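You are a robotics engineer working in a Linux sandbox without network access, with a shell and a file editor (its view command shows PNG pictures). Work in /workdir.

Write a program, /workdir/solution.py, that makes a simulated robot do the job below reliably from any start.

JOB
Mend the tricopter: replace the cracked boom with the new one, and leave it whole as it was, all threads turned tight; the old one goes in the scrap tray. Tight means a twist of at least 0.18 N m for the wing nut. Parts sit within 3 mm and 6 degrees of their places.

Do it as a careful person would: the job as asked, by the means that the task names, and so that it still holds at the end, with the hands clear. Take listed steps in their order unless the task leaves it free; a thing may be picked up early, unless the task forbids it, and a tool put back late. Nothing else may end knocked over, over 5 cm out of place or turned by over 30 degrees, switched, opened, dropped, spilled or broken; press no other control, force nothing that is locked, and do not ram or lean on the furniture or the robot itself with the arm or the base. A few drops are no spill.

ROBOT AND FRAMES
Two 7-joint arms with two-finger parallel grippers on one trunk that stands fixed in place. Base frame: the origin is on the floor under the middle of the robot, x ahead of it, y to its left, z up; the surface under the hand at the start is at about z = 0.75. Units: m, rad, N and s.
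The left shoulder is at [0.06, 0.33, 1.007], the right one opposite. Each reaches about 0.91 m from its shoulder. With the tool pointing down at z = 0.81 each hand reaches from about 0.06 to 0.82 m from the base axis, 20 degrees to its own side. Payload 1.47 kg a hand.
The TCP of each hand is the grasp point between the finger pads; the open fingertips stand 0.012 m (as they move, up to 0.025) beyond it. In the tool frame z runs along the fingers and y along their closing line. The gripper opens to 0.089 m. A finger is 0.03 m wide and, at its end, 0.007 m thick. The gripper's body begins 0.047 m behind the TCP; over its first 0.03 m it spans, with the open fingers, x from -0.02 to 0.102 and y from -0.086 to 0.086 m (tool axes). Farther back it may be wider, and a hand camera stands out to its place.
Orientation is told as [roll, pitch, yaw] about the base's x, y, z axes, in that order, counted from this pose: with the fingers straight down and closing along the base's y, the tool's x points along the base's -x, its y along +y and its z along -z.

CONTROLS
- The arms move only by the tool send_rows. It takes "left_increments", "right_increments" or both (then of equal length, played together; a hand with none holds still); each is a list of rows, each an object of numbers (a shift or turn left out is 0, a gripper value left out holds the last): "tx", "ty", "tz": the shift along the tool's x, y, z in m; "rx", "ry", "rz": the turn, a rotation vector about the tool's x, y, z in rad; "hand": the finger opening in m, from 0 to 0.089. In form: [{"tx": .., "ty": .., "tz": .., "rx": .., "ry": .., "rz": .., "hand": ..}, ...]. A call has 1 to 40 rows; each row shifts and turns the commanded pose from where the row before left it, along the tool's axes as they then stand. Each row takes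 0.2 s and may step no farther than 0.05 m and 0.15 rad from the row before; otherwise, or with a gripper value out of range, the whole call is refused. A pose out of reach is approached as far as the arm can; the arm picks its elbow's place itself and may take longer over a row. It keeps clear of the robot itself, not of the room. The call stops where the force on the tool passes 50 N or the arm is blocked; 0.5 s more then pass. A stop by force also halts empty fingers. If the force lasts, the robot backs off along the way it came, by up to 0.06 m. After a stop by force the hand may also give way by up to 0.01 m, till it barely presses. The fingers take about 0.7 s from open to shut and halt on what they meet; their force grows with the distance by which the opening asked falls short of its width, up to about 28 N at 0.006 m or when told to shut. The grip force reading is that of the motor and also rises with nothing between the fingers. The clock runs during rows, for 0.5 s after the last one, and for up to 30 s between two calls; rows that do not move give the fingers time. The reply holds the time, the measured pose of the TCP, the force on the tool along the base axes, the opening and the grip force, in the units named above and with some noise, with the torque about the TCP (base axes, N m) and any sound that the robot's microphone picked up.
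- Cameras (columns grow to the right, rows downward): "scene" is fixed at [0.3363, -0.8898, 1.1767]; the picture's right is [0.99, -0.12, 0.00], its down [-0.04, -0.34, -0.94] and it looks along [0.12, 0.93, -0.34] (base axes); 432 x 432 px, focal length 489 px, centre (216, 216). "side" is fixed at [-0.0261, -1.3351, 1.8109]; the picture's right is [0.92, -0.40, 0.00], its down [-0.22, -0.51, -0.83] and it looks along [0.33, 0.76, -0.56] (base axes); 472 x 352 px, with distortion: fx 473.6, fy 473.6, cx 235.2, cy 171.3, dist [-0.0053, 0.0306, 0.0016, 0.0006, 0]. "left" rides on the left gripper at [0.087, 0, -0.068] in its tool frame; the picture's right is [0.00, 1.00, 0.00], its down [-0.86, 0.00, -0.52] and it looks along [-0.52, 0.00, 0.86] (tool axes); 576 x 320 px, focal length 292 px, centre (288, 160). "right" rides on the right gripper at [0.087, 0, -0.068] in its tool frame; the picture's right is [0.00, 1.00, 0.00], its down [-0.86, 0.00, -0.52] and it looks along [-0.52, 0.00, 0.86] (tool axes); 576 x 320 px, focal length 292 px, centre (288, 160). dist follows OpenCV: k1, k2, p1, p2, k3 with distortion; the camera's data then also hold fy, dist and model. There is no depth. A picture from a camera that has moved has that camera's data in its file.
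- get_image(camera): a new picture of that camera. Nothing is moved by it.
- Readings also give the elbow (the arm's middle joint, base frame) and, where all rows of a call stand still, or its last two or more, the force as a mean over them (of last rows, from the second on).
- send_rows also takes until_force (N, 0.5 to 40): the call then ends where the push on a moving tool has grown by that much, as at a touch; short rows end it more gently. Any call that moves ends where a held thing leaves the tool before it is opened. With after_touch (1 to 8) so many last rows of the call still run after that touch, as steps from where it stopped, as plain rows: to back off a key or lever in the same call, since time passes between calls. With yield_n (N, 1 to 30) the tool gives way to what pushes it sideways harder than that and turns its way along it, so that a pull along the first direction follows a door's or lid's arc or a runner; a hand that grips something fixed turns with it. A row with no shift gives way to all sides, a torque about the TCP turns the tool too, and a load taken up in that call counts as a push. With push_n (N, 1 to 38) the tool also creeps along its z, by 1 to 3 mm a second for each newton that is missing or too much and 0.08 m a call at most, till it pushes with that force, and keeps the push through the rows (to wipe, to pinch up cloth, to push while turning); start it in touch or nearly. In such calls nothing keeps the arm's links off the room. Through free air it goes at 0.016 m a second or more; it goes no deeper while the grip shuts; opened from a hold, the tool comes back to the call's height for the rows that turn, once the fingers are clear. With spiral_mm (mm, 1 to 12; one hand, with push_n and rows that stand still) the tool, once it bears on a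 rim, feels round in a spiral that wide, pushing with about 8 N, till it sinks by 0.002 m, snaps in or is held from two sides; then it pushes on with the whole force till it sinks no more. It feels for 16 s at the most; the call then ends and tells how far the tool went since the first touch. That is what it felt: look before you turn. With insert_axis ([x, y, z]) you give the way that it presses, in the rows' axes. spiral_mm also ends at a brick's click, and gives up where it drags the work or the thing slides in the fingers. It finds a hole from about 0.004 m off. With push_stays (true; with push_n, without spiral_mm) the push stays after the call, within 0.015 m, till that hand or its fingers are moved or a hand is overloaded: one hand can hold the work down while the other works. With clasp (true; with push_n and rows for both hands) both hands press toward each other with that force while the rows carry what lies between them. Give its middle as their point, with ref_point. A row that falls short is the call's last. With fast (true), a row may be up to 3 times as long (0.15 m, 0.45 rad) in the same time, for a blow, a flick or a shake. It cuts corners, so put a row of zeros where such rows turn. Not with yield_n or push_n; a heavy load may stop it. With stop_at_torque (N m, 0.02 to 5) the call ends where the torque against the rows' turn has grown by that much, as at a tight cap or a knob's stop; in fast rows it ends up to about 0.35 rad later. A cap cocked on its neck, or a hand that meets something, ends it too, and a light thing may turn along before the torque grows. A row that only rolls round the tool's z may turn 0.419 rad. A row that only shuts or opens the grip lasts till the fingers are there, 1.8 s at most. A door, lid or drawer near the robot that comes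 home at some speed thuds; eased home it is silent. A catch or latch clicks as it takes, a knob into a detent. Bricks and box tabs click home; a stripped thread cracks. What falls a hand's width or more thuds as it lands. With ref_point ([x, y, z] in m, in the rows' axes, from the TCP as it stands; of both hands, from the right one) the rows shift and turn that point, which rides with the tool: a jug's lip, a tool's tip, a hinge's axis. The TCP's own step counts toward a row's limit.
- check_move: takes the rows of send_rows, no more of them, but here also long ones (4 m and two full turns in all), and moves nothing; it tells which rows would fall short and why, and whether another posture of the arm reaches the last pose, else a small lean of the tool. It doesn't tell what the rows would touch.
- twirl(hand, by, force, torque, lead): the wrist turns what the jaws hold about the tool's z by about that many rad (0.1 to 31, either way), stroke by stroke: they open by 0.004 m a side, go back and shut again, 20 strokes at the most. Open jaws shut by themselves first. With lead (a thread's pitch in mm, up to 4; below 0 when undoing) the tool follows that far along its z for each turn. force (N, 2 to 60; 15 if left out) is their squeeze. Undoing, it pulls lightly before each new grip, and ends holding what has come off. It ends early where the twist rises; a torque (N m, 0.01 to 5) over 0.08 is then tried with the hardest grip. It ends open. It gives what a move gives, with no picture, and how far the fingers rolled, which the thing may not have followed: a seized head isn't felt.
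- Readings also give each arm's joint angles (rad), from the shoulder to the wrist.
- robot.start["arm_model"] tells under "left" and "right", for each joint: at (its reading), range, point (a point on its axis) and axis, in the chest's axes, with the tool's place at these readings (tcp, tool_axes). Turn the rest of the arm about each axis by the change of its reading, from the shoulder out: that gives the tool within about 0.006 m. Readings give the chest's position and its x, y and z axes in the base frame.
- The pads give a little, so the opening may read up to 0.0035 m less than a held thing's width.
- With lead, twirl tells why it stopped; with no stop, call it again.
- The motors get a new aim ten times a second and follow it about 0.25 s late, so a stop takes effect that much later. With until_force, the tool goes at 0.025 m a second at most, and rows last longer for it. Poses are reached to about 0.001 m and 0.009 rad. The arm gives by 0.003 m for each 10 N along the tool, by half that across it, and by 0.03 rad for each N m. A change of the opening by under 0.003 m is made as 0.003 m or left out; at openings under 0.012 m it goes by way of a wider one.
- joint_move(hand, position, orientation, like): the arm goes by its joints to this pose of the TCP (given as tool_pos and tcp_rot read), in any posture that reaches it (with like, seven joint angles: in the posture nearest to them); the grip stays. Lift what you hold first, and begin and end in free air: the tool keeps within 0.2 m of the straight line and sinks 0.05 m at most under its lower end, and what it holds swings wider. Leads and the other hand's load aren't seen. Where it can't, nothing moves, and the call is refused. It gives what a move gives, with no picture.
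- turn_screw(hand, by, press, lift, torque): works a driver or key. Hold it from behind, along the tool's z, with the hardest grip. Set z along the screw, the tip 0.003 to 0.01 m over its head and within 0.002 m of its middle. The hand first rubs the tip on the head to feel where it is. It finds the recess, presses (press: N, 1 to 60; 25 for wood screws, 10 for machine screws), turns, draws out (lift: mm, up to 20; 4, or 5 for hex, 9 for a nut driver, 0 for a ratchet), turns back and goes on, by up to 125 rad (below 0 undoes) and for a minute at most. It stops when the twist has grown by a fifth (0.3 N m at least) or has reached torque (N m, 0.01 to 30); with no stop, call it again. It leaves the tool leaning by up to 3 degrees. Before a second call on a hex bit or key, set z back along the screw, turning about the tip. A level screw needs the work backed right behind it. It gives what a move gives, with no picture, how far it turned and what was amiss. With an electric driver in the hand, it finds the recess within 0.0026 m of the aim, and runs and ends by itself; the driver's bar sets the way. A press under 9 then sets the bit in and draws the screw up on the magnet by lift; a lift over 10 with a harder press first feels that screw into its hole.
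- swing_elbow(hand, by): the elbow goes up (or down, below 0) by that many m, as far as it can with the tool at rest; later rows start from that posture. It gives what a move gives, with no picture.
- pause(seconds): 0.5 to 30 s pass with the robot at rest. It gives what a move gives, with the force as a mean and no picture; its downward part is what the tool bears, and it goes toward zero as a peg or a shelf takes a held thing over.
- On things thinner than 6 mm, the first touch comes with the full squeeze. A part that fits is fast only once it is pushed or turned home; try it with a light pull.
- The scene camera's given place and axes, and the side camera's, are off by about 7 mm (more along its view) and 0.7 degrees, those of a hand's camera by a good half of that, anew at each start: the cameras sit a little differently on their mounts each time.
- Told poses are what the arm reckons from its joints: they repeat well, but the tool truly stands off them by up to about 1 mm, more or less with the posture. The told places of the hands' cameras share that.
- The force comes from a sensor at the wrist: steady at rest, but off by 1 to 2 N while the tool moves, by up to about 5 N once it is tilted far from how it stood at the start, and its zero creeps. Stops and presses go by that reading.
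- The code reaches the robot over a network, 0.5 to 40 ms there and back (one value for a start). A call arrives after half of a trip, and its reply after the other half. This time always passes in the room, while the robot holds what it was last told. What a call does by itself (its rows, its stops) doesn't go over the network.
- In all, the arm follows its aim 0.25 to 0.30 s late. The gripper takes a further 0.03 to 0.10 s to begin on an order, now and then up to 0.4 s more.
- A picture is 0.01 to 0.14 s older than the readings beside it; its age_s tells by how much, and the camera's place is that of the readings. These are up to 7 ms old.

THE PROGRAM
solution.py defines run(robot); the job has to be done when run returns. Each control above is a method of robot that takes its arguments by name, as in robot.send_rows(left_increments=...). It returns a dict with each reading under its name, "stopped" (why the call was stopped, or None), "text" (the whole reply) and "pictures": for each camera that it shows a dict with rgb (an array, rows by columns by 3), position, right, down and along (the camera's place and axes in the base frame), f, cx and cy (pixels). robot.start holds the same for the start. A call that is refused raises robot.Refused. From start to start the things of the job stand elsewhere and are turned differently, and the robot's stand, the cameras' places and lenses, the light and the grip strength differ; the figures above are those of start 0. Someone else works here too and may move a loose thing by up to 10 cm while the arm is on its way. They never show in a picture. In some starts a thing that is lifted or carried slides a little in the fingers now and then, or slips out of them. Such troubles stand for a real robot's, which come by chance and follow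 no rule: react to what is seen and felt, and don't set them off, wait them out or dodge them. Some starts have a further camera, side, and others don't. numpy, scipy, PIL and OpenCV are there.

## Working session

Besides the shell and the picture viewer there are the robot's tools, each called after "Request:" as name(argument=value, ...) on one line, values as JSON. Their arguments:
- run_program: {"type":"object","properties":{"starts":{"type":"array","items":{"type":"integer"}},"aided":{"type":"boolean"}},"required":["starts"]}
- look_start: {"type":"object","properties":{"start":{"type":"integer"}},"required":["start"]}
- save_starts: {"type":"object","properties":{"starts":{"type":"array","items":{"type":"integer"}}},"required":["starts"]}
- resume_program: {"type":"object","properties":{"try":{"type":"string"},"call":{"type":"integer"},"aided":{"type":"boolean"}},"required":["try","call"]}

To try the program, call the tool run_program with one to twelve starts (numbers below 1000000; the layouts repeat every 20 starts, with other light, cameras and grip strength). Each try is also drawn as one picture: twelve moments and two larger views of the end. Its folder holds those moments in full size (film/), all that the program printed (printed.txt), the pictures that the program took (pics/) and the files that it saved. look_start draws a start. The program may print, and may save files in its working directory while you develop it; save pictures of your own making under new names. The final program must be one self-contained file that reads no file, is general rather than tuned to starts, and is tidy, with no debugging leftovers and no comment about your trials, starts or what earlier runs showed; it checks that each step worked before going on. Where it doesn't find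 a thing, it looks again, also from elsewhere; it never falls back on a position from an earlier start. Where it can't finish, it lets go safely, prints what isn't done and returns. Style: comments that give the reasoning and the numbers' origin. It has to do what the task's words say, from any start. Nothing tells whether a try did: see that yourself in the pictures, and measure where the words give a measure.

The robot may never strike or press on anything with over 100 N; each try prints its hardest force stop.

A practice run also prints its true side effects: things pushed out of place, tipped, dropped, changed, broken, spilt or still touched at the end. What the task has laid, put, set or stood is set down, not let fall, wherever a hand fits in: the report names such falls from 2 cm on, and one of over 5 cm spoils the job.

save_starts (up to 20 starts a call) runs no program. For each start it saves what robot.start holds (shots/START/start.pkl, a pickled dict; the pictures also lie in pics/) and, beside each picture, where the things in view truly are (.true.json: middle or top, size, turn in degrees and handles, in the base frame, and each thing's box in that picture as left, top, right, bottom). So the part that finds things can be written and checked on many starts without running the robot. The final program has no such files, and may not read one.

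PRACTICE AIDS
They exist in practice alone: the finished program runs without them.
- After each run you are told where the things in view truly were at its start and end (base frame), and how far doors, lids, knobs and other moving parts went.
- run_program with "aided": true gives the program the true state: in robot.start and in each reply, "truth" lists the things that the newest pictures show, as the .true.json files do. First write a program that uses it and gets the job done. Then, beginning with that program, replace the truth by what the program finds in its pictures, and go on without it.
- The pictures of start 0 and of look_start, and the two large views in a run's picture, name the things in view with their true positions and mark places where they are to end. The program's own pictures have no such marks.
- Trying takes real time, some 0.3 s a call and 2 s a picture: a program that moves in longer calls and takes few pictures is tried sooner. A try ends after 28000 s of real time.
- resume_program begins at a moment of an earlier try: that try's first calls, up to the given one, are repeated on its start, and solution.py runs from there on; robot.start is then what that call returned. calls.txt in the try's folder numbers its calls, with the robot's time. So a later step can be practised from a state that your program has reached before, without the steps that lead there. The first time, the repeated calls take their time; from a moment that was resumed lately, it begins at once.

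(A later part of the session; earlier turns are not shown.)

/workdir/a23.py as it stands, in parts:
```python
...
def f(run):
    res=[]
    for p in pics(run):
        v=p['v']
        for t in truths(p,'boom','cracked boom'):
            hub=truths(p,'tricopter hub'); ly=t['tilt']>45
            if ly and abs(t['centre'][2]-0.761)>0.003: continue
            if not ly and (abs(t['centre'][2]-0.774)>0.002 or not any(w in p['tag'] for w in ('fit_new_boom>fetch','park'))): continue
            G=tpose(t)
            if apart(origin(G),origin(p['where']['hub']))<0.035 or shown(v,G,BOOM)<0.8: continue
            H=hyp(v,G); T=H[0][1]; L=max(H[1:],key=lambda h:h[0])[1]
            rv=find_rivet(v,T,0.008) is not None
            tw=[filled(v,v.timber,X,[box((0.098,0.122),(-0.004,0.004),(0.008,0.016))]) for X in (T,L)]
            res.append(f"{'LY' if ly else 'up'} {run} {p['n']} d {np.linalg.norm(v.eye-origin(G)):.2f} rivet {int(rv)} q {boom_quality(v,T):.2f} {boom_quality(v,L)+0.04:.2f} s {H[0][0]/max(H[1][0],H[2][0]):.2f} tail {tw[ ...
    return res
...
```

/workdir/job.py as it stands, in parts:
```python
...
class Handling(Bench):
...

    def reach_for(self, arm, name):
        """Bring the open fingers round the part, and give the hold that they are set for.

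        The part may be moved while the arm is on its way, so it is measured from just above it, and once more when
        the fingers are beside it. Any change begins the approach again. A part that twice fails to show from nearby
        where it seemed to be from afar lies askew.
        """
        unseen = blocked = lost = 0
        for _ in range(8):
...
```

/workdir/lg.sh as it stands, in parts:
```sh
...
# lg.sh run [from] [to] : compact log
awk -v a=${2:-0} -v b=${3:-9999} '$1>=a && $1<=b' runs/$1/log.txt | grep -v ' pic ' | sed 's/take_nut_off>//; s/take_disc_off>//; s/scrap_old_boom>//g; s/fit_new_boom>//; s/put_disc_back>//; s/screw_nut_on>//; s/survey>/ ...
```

```bash
cd /workdir; for r in 055_start88 055_start184; do echo == $r; awk '/fit_new_boom/{f=1} /put_disc_back/{f=0} f' runs/$r/log.txt | grep -E "rivet miss|PRINT|rescue [a-z]+ [a-z]+ [TF]|inside|  hub|spy new|STOP" | sed 's/fit_new_boom>//; s/fetch>//; s/reach_for/rf/; s/np.float64//; s/array//; s/  */ /g; s/, /,/g; s/STOP stopped in row/STOP/; s/(right hand)//' | cut -c1-120 | head -42; done; grep -h skews runs/055_*/log.txt | sed 's/  */ /g' | cut -d' ' -f4- | paste - - | cut -c1-90
```

```text
== 055_start88
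158 253 spy new boom (([ 0.496 ,-0.4281,0.7496]),4.9,(1.0)) err [-0.7 -0. ] -0.1 tilt 0 z [0.749,0.798]
163 258 spy new boom (([ 0.4963,-0.4277,0.7496]),4.6,(1.0)) err [-0.4 0.4] -0.4 tilt 0 z [0.749,0.798]
164 259 inside new boom [-51.3741 0. -29.4614] -1.0581813203458523e-16
169 269 hub [ 0.5841 -0.0737 0.7496] -92.9 err [-0.1 0.3] -0.9 tilt 0 z [0.75,0.788]
172 276 r fit_new_boom 22 p [0.5803,-0.1456,0.7833] y -1.618 q7 -1.037 F [-0.7,-0.2,0.1] T 0.0 g 0.012 STOP 17 : the for
177 282 hub [ 0.584 -0.0731 0.7496] -92.3 err [-0.2 1. ] -0.3 tilt 0 z [0.75,0.788]
180 286 hub [ 0.5844 -0.0736 0.7496] -92.1 err [0.2 0.4] -0.1 tilt 0 z [0.75,0.788]
180 286 rivet miss [-0.2,-0.3,3.6]
188 299 r fit_new_boom 15 p [0.581,-0.1452,0.7828] y -1.62 q7 -1.152 F [-0.7,-0.5,0.7] T 0.0 g 0.012 STOP 10 : the forc
193 304 hub [ 0.5844 -0.0727 0.7496] -91.8 err [ 0.4 -0.1] -0.8 tilt 0 z [0.75,0.788]
196 308 hub [ 0.5846 -0.073 0.7496] -91.7 err [ 0.6 -0.5] -0.7 tilt 0 z [0.75,0.788]
196 308 rivet miss [0.2,-0.2,4.2]
203 320 r fit_new_boom 14 p [0.5813,-0.1447,0.7822] y -1.62 q7 -1.161 F [-0.4,-0.1,0.6] T 0.0 g 0.012 STOP 10 : the forc
208 326 hub [ 0.584 -0.0726 0.7496] -91.8 err [-0. -0.] -0.8 tilt 0 z [0.75,0.788]
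211 330 hub [ 0.5843 -0.0728 0.7496] -91.5 err [ 0.3 -0.2] -0.5 tilt 0 z [0.75,0.788]
211 330 rivet miss [0.4,-0.3,4.3]
220 343 r fit_new_boom 14 p [0.5813,-0.1441,0.7824] y -1.621 q7 -1.164 F [-0.2,-0.3,1.2] T 0.01 g 0.012 STOP 10 : the fo
225 348 hub [ 0.5845 -0.0723 0.7496] -91.5 err [-0.5 0.3] -0.5 tilt 0 z [0.75,0.788]
228 353 hub [ 0.5851 -0.0725 0.7496] -91.4 err [0.1 0. ] -0.4 tilt 0 z [0.75,0.788]
228 353 rivet miss [-0.0,-0.1,4.2]
235 363 PRINT Trying again: the new boom is not in its seat
240 374 r recover>put_aside>park>set_down 28 p [0.5514,-0.3745,0.7814] y -1.62 q7 -1.639 F [-0.4,0.3,1.3] T 0.0 g 0.012 
243 376 spy new boom (([ 0.5543,-0.3235,0.7496]),-93.0,(1.0)) err [0.2 0.1] 0.0 tilt 0 z [0.749,0.798]
246 378 spy new boom (([ 0.5546,-0.3235,0.7496]),-93.1,(1.0)) err [0.5 0.1] -0.1 tilt 0 z [0.749,0.798]
250 383 spy new boom (([ 0.5544,-0.3237,0.7496]),-92.8,(1.0)) err [ 0.3 -0.1] 0.2 tilt 0 z [0.749,0.798]
251 384 inside new boom [-50.7979 0. -29.3153] -7.45931094670027e-17
255 390 hub [ 0.5846 -0.0727 0.7496] -91.9 err [ 0.6 -0.1] -0.9 tilt 0 z [0.75,0.788]
259 397 r fit_new_boom 23 p [0.582,-0.1442,0.7819] y -1.606 q7 -1.169 F [-0.4,-0.3,0.2] T 0.0 g 0.012 STOP 18 : the forc
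264 403 hub [ 0.5846 -0.0719 0.7496] -91.3 err [-0.4 0.7] -0.3 tilt 0 z [0.75,0.788]
267 407 hub [ 0.585 -0.072 0.7496] -91.3 err [-0. 0.6] -0.3 tilt 0 z [0.75,0.788]
267 407 rivet miss [-0.0,-0.4,-0.6]
== 055_start184
144 229 spy new boom (([ 0.6957,-0.4663,0.7495]),112.6,(1.0)) err [-0.2 -0.4] -0.4 tilt 0 z [0.749,0.798]
148 234 spy new boom (([ 0.6948,-0.4652,0.7495]),112.3,(1.0)) err [-1.1 0.6] -0.7 tilt 0 z [0.749,0.798]
150 236 inside new boom [-51.1364 0. -28.8637] 1.3877787807814457e-17
157 245 hub [ 0.5623 -0.159 0.7495] -172.2 err [-1. 0.4] -0.2 tilt 0 z [0.75,0.788]
161 252 r fit_new_boom 22 p [0.4921,-0.1681,0.7858] y -3.002 q7 0.298 F [0.0,-0.2,-0.7] T -0.01 g 0.0119 STOP 15 : the f
166 257 hub [ 0.5627 -0.1586 0.7495] -172.0 err [-0.7 0.8] 0.0 tilt 0 z [0.75,0.788]
169 261 hub [ 0.5628 -0.1588 0.7495] -172.0 err [-0.5 0.6] 0.0 tilt 0 z [0.75,0.788]
169 261 rivet miss [1.5,-0.1,5.5]
178 274 r fit_new_boom 18 p [0.4913,-0.1681,0.7865] y -2.995 q7 0.26 F [0.0,-0.3,0.9] T 0.0 g 0.0119 STOP 8 : the force
183 279 hub [ 0.5631 -0.1583 0.7495] -172.1 err [-0.3 0.1] -0.1 tilt 0 z [0.75,0.788]
186 283 hub [ 0.5629 -0.1585 0.7495] -172.2 err [-0.5 -0. ] -0.2 tilt 0 z [0.75,0.788]
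186 283 rivet miss [0.3,0.3,4.8]
193 295 r fit_new_boom 19 p [0.4912,-0.1682,0.786] y -3.001 q7 0.246 F [-0.1,-0.5,0.1] T 0.01 g 0.0119 STOP 10 : the for
198 300 hub [ 0.5634 -0.1585 0.7495] -172.0 err [ 0.1 -0.1] -0.0 tilt 0 z [0.75,0.788]
201 304 hub [ 0.5632 -0.1584 0.7495] -171.9 err [-0.1 0.1] 0.1 tilt 0 z [0.75,0.788]
201 304 rivet miss [0.1,0.0,4.4]
208 316 r fit_new_boom 18 p [0.4911,-0.1681,0.7854] y -3.001 q7 0.229 F [0.0,-0.3,-0.1] T 0.0 g 0.0119 STOP 10 : the for
213 321 hub [ 0.5636 -0.1583 0.7495] -172.1 err [-0.7 0.2] -0.1 tilt 0 z [0.75,0.788]
216 325 hub [ 0.5636 -0.1584 0.7495] -172.1 err [-0.7 0. ] -0.1 tilt 0 z [0.75,0.788]
216 325 rivet miss [0.1,-0.1,4.2]
223 335 PRINT Trying again: the new boom is not in its seat
228 345 r recover>put_aside>park>set_down 27 p [0.3199,-0.1254,0.7856] y -3.004 q7 0.496 F [-0.1,-0.5,0.0] T -0.01 g 0.0
231 348 spy new boom (([ 0.3727,-0.1187,0.7495]),-172.6,(1.0)) err [-0.2 -0.8] -0.6 tilt 0 z [0.749,0.798]
234 349 spy new boom (([ 0.3726,-0.1187,0.7495]),-172.3,(1.0)) err [-0.3 -0.8] -0.3 tilt 0 z [0.749,0.798]
237 353 spy new boom (([ 0.3719,-0.1186,0.7495]),-172.0,(1.0)) err [-1.1 -0.7] -0.0 tilt 0 z [0.749,0.798]
238 354 inside new boom [-50.3275 0. -28.8592] 6.049848122469115e-17
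242 360 hub [ 0.5631 -0.1584 0.7495] -172.0 err [-1.2 0.1] -0.0 tilt 0 z [0.75,0.788]
245 366 r fit_new_boom 22 p [0.4928,-0.1678,0.7815] y -3.005 q7 0.25 F [0.0,-0.3,-0.6] T -0.01 g 0.0119 STOP 18 : the fo
250 372 hub [ 0.5644 -0.1582 0.7495] -172.3 err [-0.9 0.2] -0.3 tilt 0 z [0.75,0.788]
253 376 hub [ 0.5646 -0.1584 0.7495] -172.2 err [-0.8 0. ] -0.2 tilt 0 z [0.75,0.788]
253 376 rivet miss [-0.2,-0.4,3.7]
262 388 r fit_new_boom 14 p [0.4931,-0.1674,0.7829] y -3.008 q7 0.237 F [0.1,-0.2,-0.9] T -0.01 g 0.0119 STOP 7 : the fo
267 393 hub [ 0.5655 -0.1579 0.7495] -172.5 err [-0.4 0.8] 0.5 tilt 0 z [0.75,0.788]
270 398 hub [ 0.5655 -0.1582 0.7495] -172.4 err [-0.4 0.6] 0.6 tilt 0 z [0.75,0.788]
270 398 rivet miss [-0.1,-0.4,4.0]
277 409 r fit_new_boom 15 p [0.4941,-0.1669,0.783] y -3.002 q7 0.22 F [-0.2,-0.4,0.2] T 0.0 g 0.0119 STOP 9 : the force
282 414 hub [ 0.566 -0.1578 0.7495] -172.7 err [ 0.1 -0. ] 0.3 tilt 0 z [0.75,0.788]
285 418 hub [ 0.5659 -0.158 0.7495] -172.5 err [-0. -0.3] 0.5 tilt 0 z [0.75,0.788]
285 418 rivet miss [-0.3,0.1,4.1]
293 431 r fit_new_boom 15 p [0.4942,-0.1671,0.783] y -3.006 q7 0.211 F [-0.2,-0.4,-0.1] T -0.01 g 0.0119 STOP 9 : the fo
298 436 hub [ 0.5665 -0.1576 0.7495] -172.6 err [-0.4 0.2] 0.4 tilt 0 z [0.75,0.788]
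301 440 hub [ 0.5666 -0.1581 0.7495] -172.7 err [-0.3 -0.3] 0.3 tilt 0 z [0.75,0.788]
straighten_booms>boom_skews>around 4 p [0.6792, -0.2041, 0.8754] y 1.871 q7 1.316 F [0.3, 
straighten_booms>boom_skews>around	straighten_booms>boom_skews>around 12 p [0.696, -0.2152
straighten_booms>boom_skews>around	straighten_booms>boom_skews>around 12 p [0.6905, -0.187
straighten_booms>boom_skews>around	straighten_booms>boom_skews>around 12 p [0.6631, -0.192
straighten_booms>boom_skews>around	{0: 0.1, 1: 0.4, 2: 0.0}
inspect>boom_skews>around 2 p [0.6804, -0.2042, 0.8753] y -2.95 q7 -0.037 F [0.6, 0.0, 0.1
inspect>boom_skews>around	inspect>boom_skews>around 12 p [0.6929, -0.1869, 0.9599] y -2.14
inspect>boom_skews>around	inspect>boom_skews>around 12 p [0.6989, -0.2146, 0.9606] y 2.541
inspect>boom_skews>around	inspect>boom_skews>around 12 p [0.6718, -0.2202, 0.9605] y 0.988
inspect>boom_skews>around	{0: 1.2, 1: 0.3, 2: 0.4}
straighten_booms>boom_skews>around 4 p [0.5712, -0.1594, 0.8744] y 1.862 q7 1.372 F [0.3, 
straighten_booms>boom_skews>around	straighten_booms>boom_skews>around 12 p [0.5898, -0.168
straighten_booms>boom_skews>around	straighten_booms>boom_skews>around 12 p [0.5807, -0.141
straighten_booms>boom_skews>around	straighten_booms>boom_skews>around 12 p [0.5536, -0.149
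straighten_booms>boom_skews>around	{0: 0.9, 1: 1.9, 2: 2.8}
inspect>boom_skews>around 2 p [0.5732, -0.1602, 0.8749] y -2.819 q7 -0.127 F [0.2, -0.5, -
inspect>boom_skews>around	inspect>boom_skews>around 12 p [0.5838, -0.1419, 0.9592] y -2.02
inspect>boom_skews>around	inspect>boom_skews>around 12 p [0.5923, -0.1685, 0.9599] y 2.662
inspect>boom_skews>around	inspect>boom_skews>around 12 p [0.5656, -0.1773, 0.9594] y 1.11 
inspect>boom_skews>around	{0: 1.7, 1: 1.0, 2: 0.7}
straighten_booms>boom_skews>around 4 p [0.6439, -0.2023, 0.8757] y 1.852 q7 1.33 F [-0.2, 
straighten_booms>boom_skews>around	straighten_booms>boom_skews>around 12 p [0.6609, -0.214
straighten_booms>boom_skews>around	straighten_booms>boom_skews>around 12 p [0.6543, -0.185
straighten_booms>boom_skews>around	straighten_booms>boom_skews>around 12 p [0.6272, -0.191
straighten_booms>boom_skews>around	{0: 0.1, 1: 0.7, 2: 1.1}
inspect>boom_skews>around 2 p [0.6449, -0.2035, 0.8756] y -2.93 q7 -0.077 F [0.3, -0.8, 0.
inspect>boom_skews>around	inspect>boom_skews>around 12 p [0.6558, -0.1864, 0.9609] y -2.13
inspect>boom_skews>around	inspect>boom_skews>around 12 p [0.6617, -0.2146, 0.9605] y 2.553
inspect>boom_skews>around	inspect>boom_skews>around 12 p [0.6335, -0.2197, 0.9606] y 1.002
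inspect>boom_skews>around	{0: 0.3, 1: 0.1, 2: 1.1}
straighten_booms>boom_skews>around 4 p [0.4596, -0.0389, 0.8755] y 2.332 q7 1.426 F [0.0, 
straighten_booms>boom_skews>around	straighten_booms>boom_skews>around 12 p [0.4798, -0.041
straighten_booms>boom_skews>around	straighten_booms>boom_skews>around 12 p [0.4628, -0.018
straighten_booms>boom_skews>around	straighten_booms>boom_skews>around 12 p [0.44, -0.0354,
straighten_booms>boom_skews>around	{0: 1.6, 1: 1.6, 2: 2.4}
inspect>boom_skews>around 2 p [0.4591, -0.039, 0.8749] y -2.512 q7 -0.047 F [0.2, 0.0, 0.6
inspect>boom_skews>around	inspect>boom_skews>around 12 p [0.4637, -0.0203, 0.96] y -1.712 
inspect>boom_skews>around	inspect>boom_skews>around 12 p [0.4811, -0.0435, 0.9599] y 2.969
inspect>boom_skews>around	inspect>boom_skews>around 12 p [0.4581, -0.0601, 0.9598] y 1.419
inspect>boom_skews>around	{0: 0.5, 1: 0.4, 2: 0.2}
straighten_booms>boom_skews>around 4 p [0.5805, -0.2465, 0.8752] y 1.794 q7 1.396 F [-0.3,
straighten_booms>boom_skews>around	straighten_booms>boom_skews>around 12 p [0.5958, -0.257
straighten_booms>boom_skews>around	straighten_booms>boom_skews>around 12 p [0.5912, -0.229
straighten_booms>boom_skews>around	straighten_booms>boom_skews>around 12 p [0.5635, -0.234
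straighten_booms>boom_skews>around	{0: 0.0, 1: 0.3, 2: 1.2}
inspect>boom_skews>around 2 p [0.579, -0.2465, 0.8747] y -2.986 q7 -0.14 F [-0.4, 0.4, 1.2
inspect>boom_skews>around	inspect>boom_skews>around 12 p [0.5916, -0.2302, 0.9594] y -2.19
inspect>boom_skews>around	inspect>boom_skews>around 12 p [0.5955, -0.2586, 0.9596] y 2.494
inspect>boom_skews>around	inspect>boom_skews>around 12 p [0.5677, -0.2631, 0.9603] y 0.948
inspect>boom_skews>around	{0: 1.1, 1: 0.2, 2: 0.3}
straighten_booms>boom_skews>around 4 p [0.6716, 0.0325, 0.8742] y 2.175 q7 1.44 F [-0.3, -
straighten_booms>boom_skews>around	straighten_booms>boom_skews>around 12 p [0.6458, 0.0013
straighten_booms>boom_skews>around	straighten_booms>boom_skews>around 12 p [0.6322, 0.0244
straighten_booms>boom_skews>around	straighten_booms>boom_skews>around 12 p [0.6322, 0.0241
straighten_booms>boom_skews>around	{0: 1.1, 1: 0.3, 2: 1.9}
inspect>boom_skews>around 2 p [0.6713, 0.0327, 0.874] y -2.609 q7 -0.026 F [-0.4, -0.5, -0
inspect>boom_skews>around	inspect>boom_skews>around 12 p [0.6318, 0.0251, 0.9599] y -1.803
inspect>boom_skews>around	inspect>boom_skews>around 12 p [0.6451, 0.002, 0.9596] y 2.88 q7
inspect>boom_skews>around	inspect>boom_skews>around 12 p [0.6457, 0.0014, 0.9602] y 1.324 
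inspect>boom_skews>around	{0: 0.0, 1: 1.3, 2: 0.9}
straighten_booms>boom_skews>around 4 p [0.5851, -0.0708, 0.8739] y 2.035 q7 1.333 F [-0.3,
straighten_booms>boom_skews>around	straighten_booms>boom_skews>around 12 p [0.6043, -0.077
straighten_booms>boom_skews>around	straighten_booms>boom_skews>around 12 p [0.5919, -0.051
straighten_booms>boom_skews>around	straighten_booms>boom_skews>around 12 p [0.5668, -0.064
straighten_booms>boom_skews>around	{0: 0.9, 1: 0.6, 2: 0.9}
inspect>boom_skews>around 2 p [0.5844, -0.0703, 0.8742] y -2.69 q7 -0.12 F [-0.2, 0.5, 0.4
inspect>boom_skews>around	inspect>boom_skews>around 12 p [0.5919, -0.052, 0.959] y -1.888 
inspect>boom_skews>around	inspect>boom_skews>around
inspect>boom_skews>around 12 p [0.6042, -0.0779, 0.9585] y 2.792 q7 0.639 F [-0.5, 0.7, 0.
inspect>boom_skews>around 12 p [0.5786, -0.0899, 0.9593] y 1.243 q7 2.26 F [-0.5, 0.6, 0.6
{0: 0.6, 1: 0.4, 2: 1.8}	straighten_booms>boom_skews>around 4 p [0.7076, -0.0856, 0.875] y
straighten_booms>boom_skews>around 7 p [0.6944, -0.1055, 0.9599] y 1.15 q7 2.189 F [-0.3, 
straighten_booms>boom_skews>around 12 p [0.6947, -0.1055, 0.9601] y 2.7 q7 0.719 F [-0.5, 
straighten_booms>boom_skews>around 12 p [0.6849, -0.0795, 0.9602] y -1.979 q7 -0.764 F [-0
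straighten_booms>boom_skews>around 12 p [0.6851, -0.0793, 0.9609] y -0.43 q7 -2.239 F [-0.
{0: 1.4, 1: 1.4, 2: 1.7}	inspect>boom_skews>around 2 p [0.7085, -0.0863, 0.8743] y -2.785 
inspect>boom_skews>around 17 p [0.6855, -0.0809, 0.9591] y -0.434 q7 -2.255 F [-0.3, -0.5,
inspect>boom_skews>around 12 p [0.6848, -0.081, 0.9598] y -1.991 q7 -0.782 F [-0.4, 0.0, 0
inspect>boom_skews>around 12 p [0.6948, -0.1058, 0.9594] y 2.696 q7 0.703 F [-0.3, -0.4, 0
inspect>boom_skews>around 12 p [0.6951, -0.1067, 0.9594] y 1.148 q7 2.185 F [-0.2, -0.5, 0
{0: 1.3, 1: 1.4, 2: 0.7}	straighten_booms>boom_skews>around 4 p [0.5912, -0.0634, 0.8751] 
straighten_booms>boom_skews>around 6 p [0.585, -0.082, 0.9611] y 1.26 q7 2.101 F [-0.3, 0.
straighten_booms>boom_skews>around 12 p [0.6102, -0.0698, 0.9602] y 2.808 q7 0.686 F [-0.2
straighten_booms>boom_skews>around 12 p [0.5977, -0.0446, 0.9598] y -1.876 q7 -0.784 F [-0
straighten_booms>boom_skews>around 12 p [0.5726, -0.0573, 0.9603] y -0.325 q7 -2.283 F [0.
{0: 0.1, 1: 0.5, 2: 1.9}	inspect>boom_skews>around 2 p [0.5907, -0.0647, 0.875] y -2.679 q
inspect>boom_skews>around 17 p [0.5728, -0.0588, 0.9597] y -0.33 q7 -2.313 F [0.0, 0.0, 0.
inspect>boom_skews>around 12 p [0.5978, -0.0461, 0.9601] y -1.878 q7 -0.831 F [0.1, 0.1, -
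inspect>boom_skews>around 12 p [0.6108, -0.0715, 0.9599] y 2.799 q7 0.661 F [0.0, 0.0, -0.
inspect>boom_skews>around 12 p [0.585, -0.0852, 0.9595] y 1.252 q7 2.131 F [-0.2, -0.1, -0
{0: 0.2, 1: 0.1, 2: 0.3}	straighten_booms>boom_skews>around 4 p [0.6016, -0.1884, 0.8752] 
straighten_booms>boom_skews>around 6 p [0.5909, -0.2053, 0.9597] y 1.046 q7 2.035 F [0.0, 
straighten_booms>boom_skews>around 12 p [0.6181, -0.1988, 0.9591] y 2.594 q7 0.674 F [-0.1
straighten_booms>boom_skews>around 12 p [0.6112, -0.1715, 0.9592] y -2.091 q7 -0.808 F [-0
straighten_booms>boom_skews>around 12 p [0.5844, -0.1781, 0.9599] y -0.538 q7 -2.314 F [0.
{0: 0.3, 1: 1.1, 2: 0.9}	inspect>boom_skews>around 2 p [0.6, -0.1891, 0.8738] y -2.89 q7 -
inspect>boom_skews>around 17 p [0.5825, -0.1789, 0.9589] y -0.538 q7 -2.339 F [0.3, 0.2, 0
inspect>boom_skews>around 12 p [0.6093, -0.1718, 0.9593] y -2.094 q7 -0.834 F [0.3, -0.2, 
inspect>boom_skews>around 12 p [0.6167, -0.1998, 0.9596] y 2.588 q7 0.649 F [0.3, -0.1, 0.
inspect>boom_skews>around 12 p [0.589, -0.2068, 0.9586] y 1.044 q7 2.154 F [0.1, -0.1, 0.4
{0: 0.7, 1: 0.1, 2: 1.4}	straighten_booms>boom_skews>around 4 p [0.5622, -0.024, 0.8747] y
straighten_booms>boom_skews>around 7 p [0.5575, -0.0432, 0.9605] y 1.335 q7 2.218 F [0.3, 
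straighten_booms>boom_skews>around 12 p [0.5815, -0.0296, 0.9597] y 2.885 q7 0.728 F [-0.3
straighten_booms>boom_skews>around 12 p [0.5661, -0.0048, 0.9596] y -1.796 q7 -0.749 F [0.
straighten_booms>boom_skews>around 12 p [0.5429, -0.0194, 0.9597] y -0.244 q7 -2.255 F [0.
{0: 0.3, 1: 0.6, 2: 0.7}	inspect>boom_skews>around 2 p [0.5625, -0.0256, 0.8758] y -2.604 
inspect>boom_skews>around 17 p [0.5441, -0.0236, 0.96] y -0.253 q7 -2.295 F [0.3, -0.2, -0
inspect>boom_skews>around 12 p [0.5685, -0.0084, 0.9607] y -1.808 q7 -0.787 F [0.5, 0.0, -
inspect>boom_skews>around 12 p [0.5824, -0.0335, 0.96] y 2.877 q7 0.686 F [0.1, 0.3, -0.6]
inspect>boom_skews>around 12 p [0.5579, -0.0477, 0.9602] y 1.33 q7 2.171 F [-0.2, 0.3, 0.0
{0: 0.4, 1: 0.1, 2: 0.6}	straighten_booms>boom_skews>around 4 p [0.5942, 0.0508, 0.8755] y
straighten_booms>boom_skews>around 7 p [0.5911, 0.0311, 0.9604] y 1.401 q7 2.196 F [-0.2, 
straighten_booms>boom_skews>around 12 p [0.6145, 0.0468, 0.9607] y 2.958 q7 0.808 F [-0.1,
straighten_booms>boom_skews>around 12 p [0.598, 0.0708, 0.9604] y -1.728 q7 -0.672 F [-0.5
straighten_booms>boom_skews>around 12 p [0.5741, 0.0545, 0.9599] y -0.178 q7 -2.128 F [-0.
{0: 1.1, 1: 1.4, 2: 1.4}	inspect>boom_skews>around 2 p [0.5947, 0.052, 0.8749] y -2.519 q7
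inspect>boom_skews>around 17 p [0.5755, 0.0552, 0.9609] y -0.168 q7 -2.197 F [-0.6, -0.5, 
inspect>boom_skews>around 12 p [0.5985, 0.0712, 0.9603] y -1.719 q7 -0.735 F [-0.4, -0.8, 
inspect>boom_skews>around 12 p [0.6158, 0.0473, 0.9609] y 2.965 q7 0.726 F [-0.1, -0.3, 0.
inspect>boom_skews>around 12 p [0.5929, 0.0322, 0.9603] y 1.41 q7 2.203 F [0.1, -0.6, -0.2
{0: 0.4, 1: 0.1, 2: 0.9}	
```

```bash
cd /workdir && wc -l see.py arm.py job.py && grep -n "def " job.py && ls runs 2>/dev/null | tail -5; ls
```

```text
   881 see.py
   244 arm.py
  1122 job.py
  2247 total
43:    def __init__(self, robot):
53:    def other(self, arm):
56:    def middle(self, name):
61:    def note(self, view):
65:    def look(self, arm):
68:    def near_a_hand(self, p):
72:    def loose(self, p):
77:    def clear_of_hub(self, boom):
80:    def standing_boom(self, view, near):
88:    def boom_in(self, view, name):
99:    def disc_in(self, view):
111:    def spy(self, view, name):
130:    def around(self, arm, p):
137:    def all_over(self, arm):
147:    def walls(self):
152:    def room(self, but):
160:    def free_spot(self, arms, radius, cost, but=None):
182:    def travel(self, arm, goal, gap=None, exact=False):
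201:    def unfold(self, arm, goal):
210:    def turn_in_the_open(self, arm, goal, z, step):
219:    def withdraw(self, arm):
235:    def search(self, arm, name):
254:    def sight(self, arm, name):
258:    def over_hub(self, offset):
275:    def hold_for(self, name):
290:    def grip_pose(self, arm, name):
308:    def reaches(self, arm, name):
311:    def level_wings(self, arm):
319:    def reach_for(self, arm, name):
363:    def fetch(self, arm, name):
385:    def lift(self, arm):
390:    def stand_up(self, arm, hold):
418:    def locate_askew(self, name, views):
454:    def rescue(self, arm, name, views):
491:    def set_down(self, arm, z, wary=True):
504:    def note_let_go(self, arm):
508:    def park(self, arm, p, yaw, wary=True):
516:    def put_aside(self, arm):
523:    def pass_on(self, name, giver, destination):
548:    def __init__(self, robot):
559:    def feel_table(self):
572:    def find(self, name):
576:    def survey(self):
588:    def calibrate(self, arm):
608:        def misses(x):                      # x: the mount, kept within three times its stated error, and the disc
627:    def over_stud(self, height, wrist=None, yaw=None):
629:        def offset(hub):
634:    def nut_on_stud(self, wrist):
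648:    def pinch_nut(self, wrist):
662:    def risen(self, base):
665:    def bear(self, base, force):
675:    def regrip(self, base, back, rise, look):
695:    def nut_holds(self, base, lifts=(0.003,)):
706:    def nut_comes_off(self, base):
713:    def leave_nut(self, base):
720:    def parking(self, name):
730:    def unscrew(self):
757:    def take_nut_off(self):
767:    def disc_on_stud(self):
774:    def take_disc_off(self):
785:    def tray_goal(self, arm):
798:    def scrapper(self, boom):
807:    def across_tray(self, arm, height):
821:    def in_tray(self, view):
827:    def scrap_old_boom(self):
850:    def rivet_miss(self):
864:    def seated(self, miss):
872:    def fit_new_boom(self):
901:    def put_disc_back(self):
913:        def hand_for(hub, height):
936:    def start_nut(self):
959:    def screw_nut_on(self):
976:    def boom_skews(self):
987:    def straighten_booms(self):
995:        def grip_for(k):
1005:    def square_disc(self):
1018:    def tighten_nut(self):
1028:    def tightening_stroke(self, base):
1050:    def inspect(self):
1064:    def recover(self):
1077:    def persist(self, step):
1092:    def finish(self, arm):
1101:def run(robot):
055_start91
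055_start92
055_start94
055_start96
055_start98
__pycache__
a1.py
a10.py
a11.py
a12.py
a13.py
a14.py
a15.py
a16.py
a17.py
a2.py
a20.py
a21.py
a22.py
a23.py
a24.py
a25.py
a26.py
a27.py
a28.py
a3.py
a30.py
a31.py
a32.py
a33.py
a34.py
a35.py
a4.py
a5.py
a6.py
a7.py
a8.py
a9.py
arm.py
arm_v10.py
arm_v3.py
arm_v5.py
arm_v6.py
arm_v7.py
arm_v8.py
arm_v9.py
build.sh
chk.py
cmp.py
cs.py
data.py
dev.py
e1.py
e10.py
e11.py
e12.py
e13.py
e14.py
e15.py
e16.py
e2.py
e3.py
e4.py
e5.py
e6.py
e7.py
e8.py
e9.py
ed.py
h.py
inj.py
job.py
job_v1.py
job_v10.py
job_v2.py
job_v3.py
job_v5.py
job_v6.py
job_v7.py
job_v8.py
job_v9.py
lay.py
lg.sh
lib0.py
lst.py
m1.py
mk.py
mont.py
p0.py
p1.py
p10.py
p2.py
p3.py
pics
rect.py
reg.py
runs
see.py
see_old.py
see_v1.py
see_v10.py
see_v2.py
see_v3.py
see_v4.py
see_v5.py
see_v6.py
see_v7.py
see_v8.py
see_v9.py
shots
sm.sh
solution.py
solution_054.py
st.py
start0
t1.py
t10.py
t2.py
t3.py
t4.py
t5.py
t6.py
t7.py
t8.py
t9.py
v
v1.py
v2.py
v3.py
w1.py
x1.py
x2.py
x3.py
```

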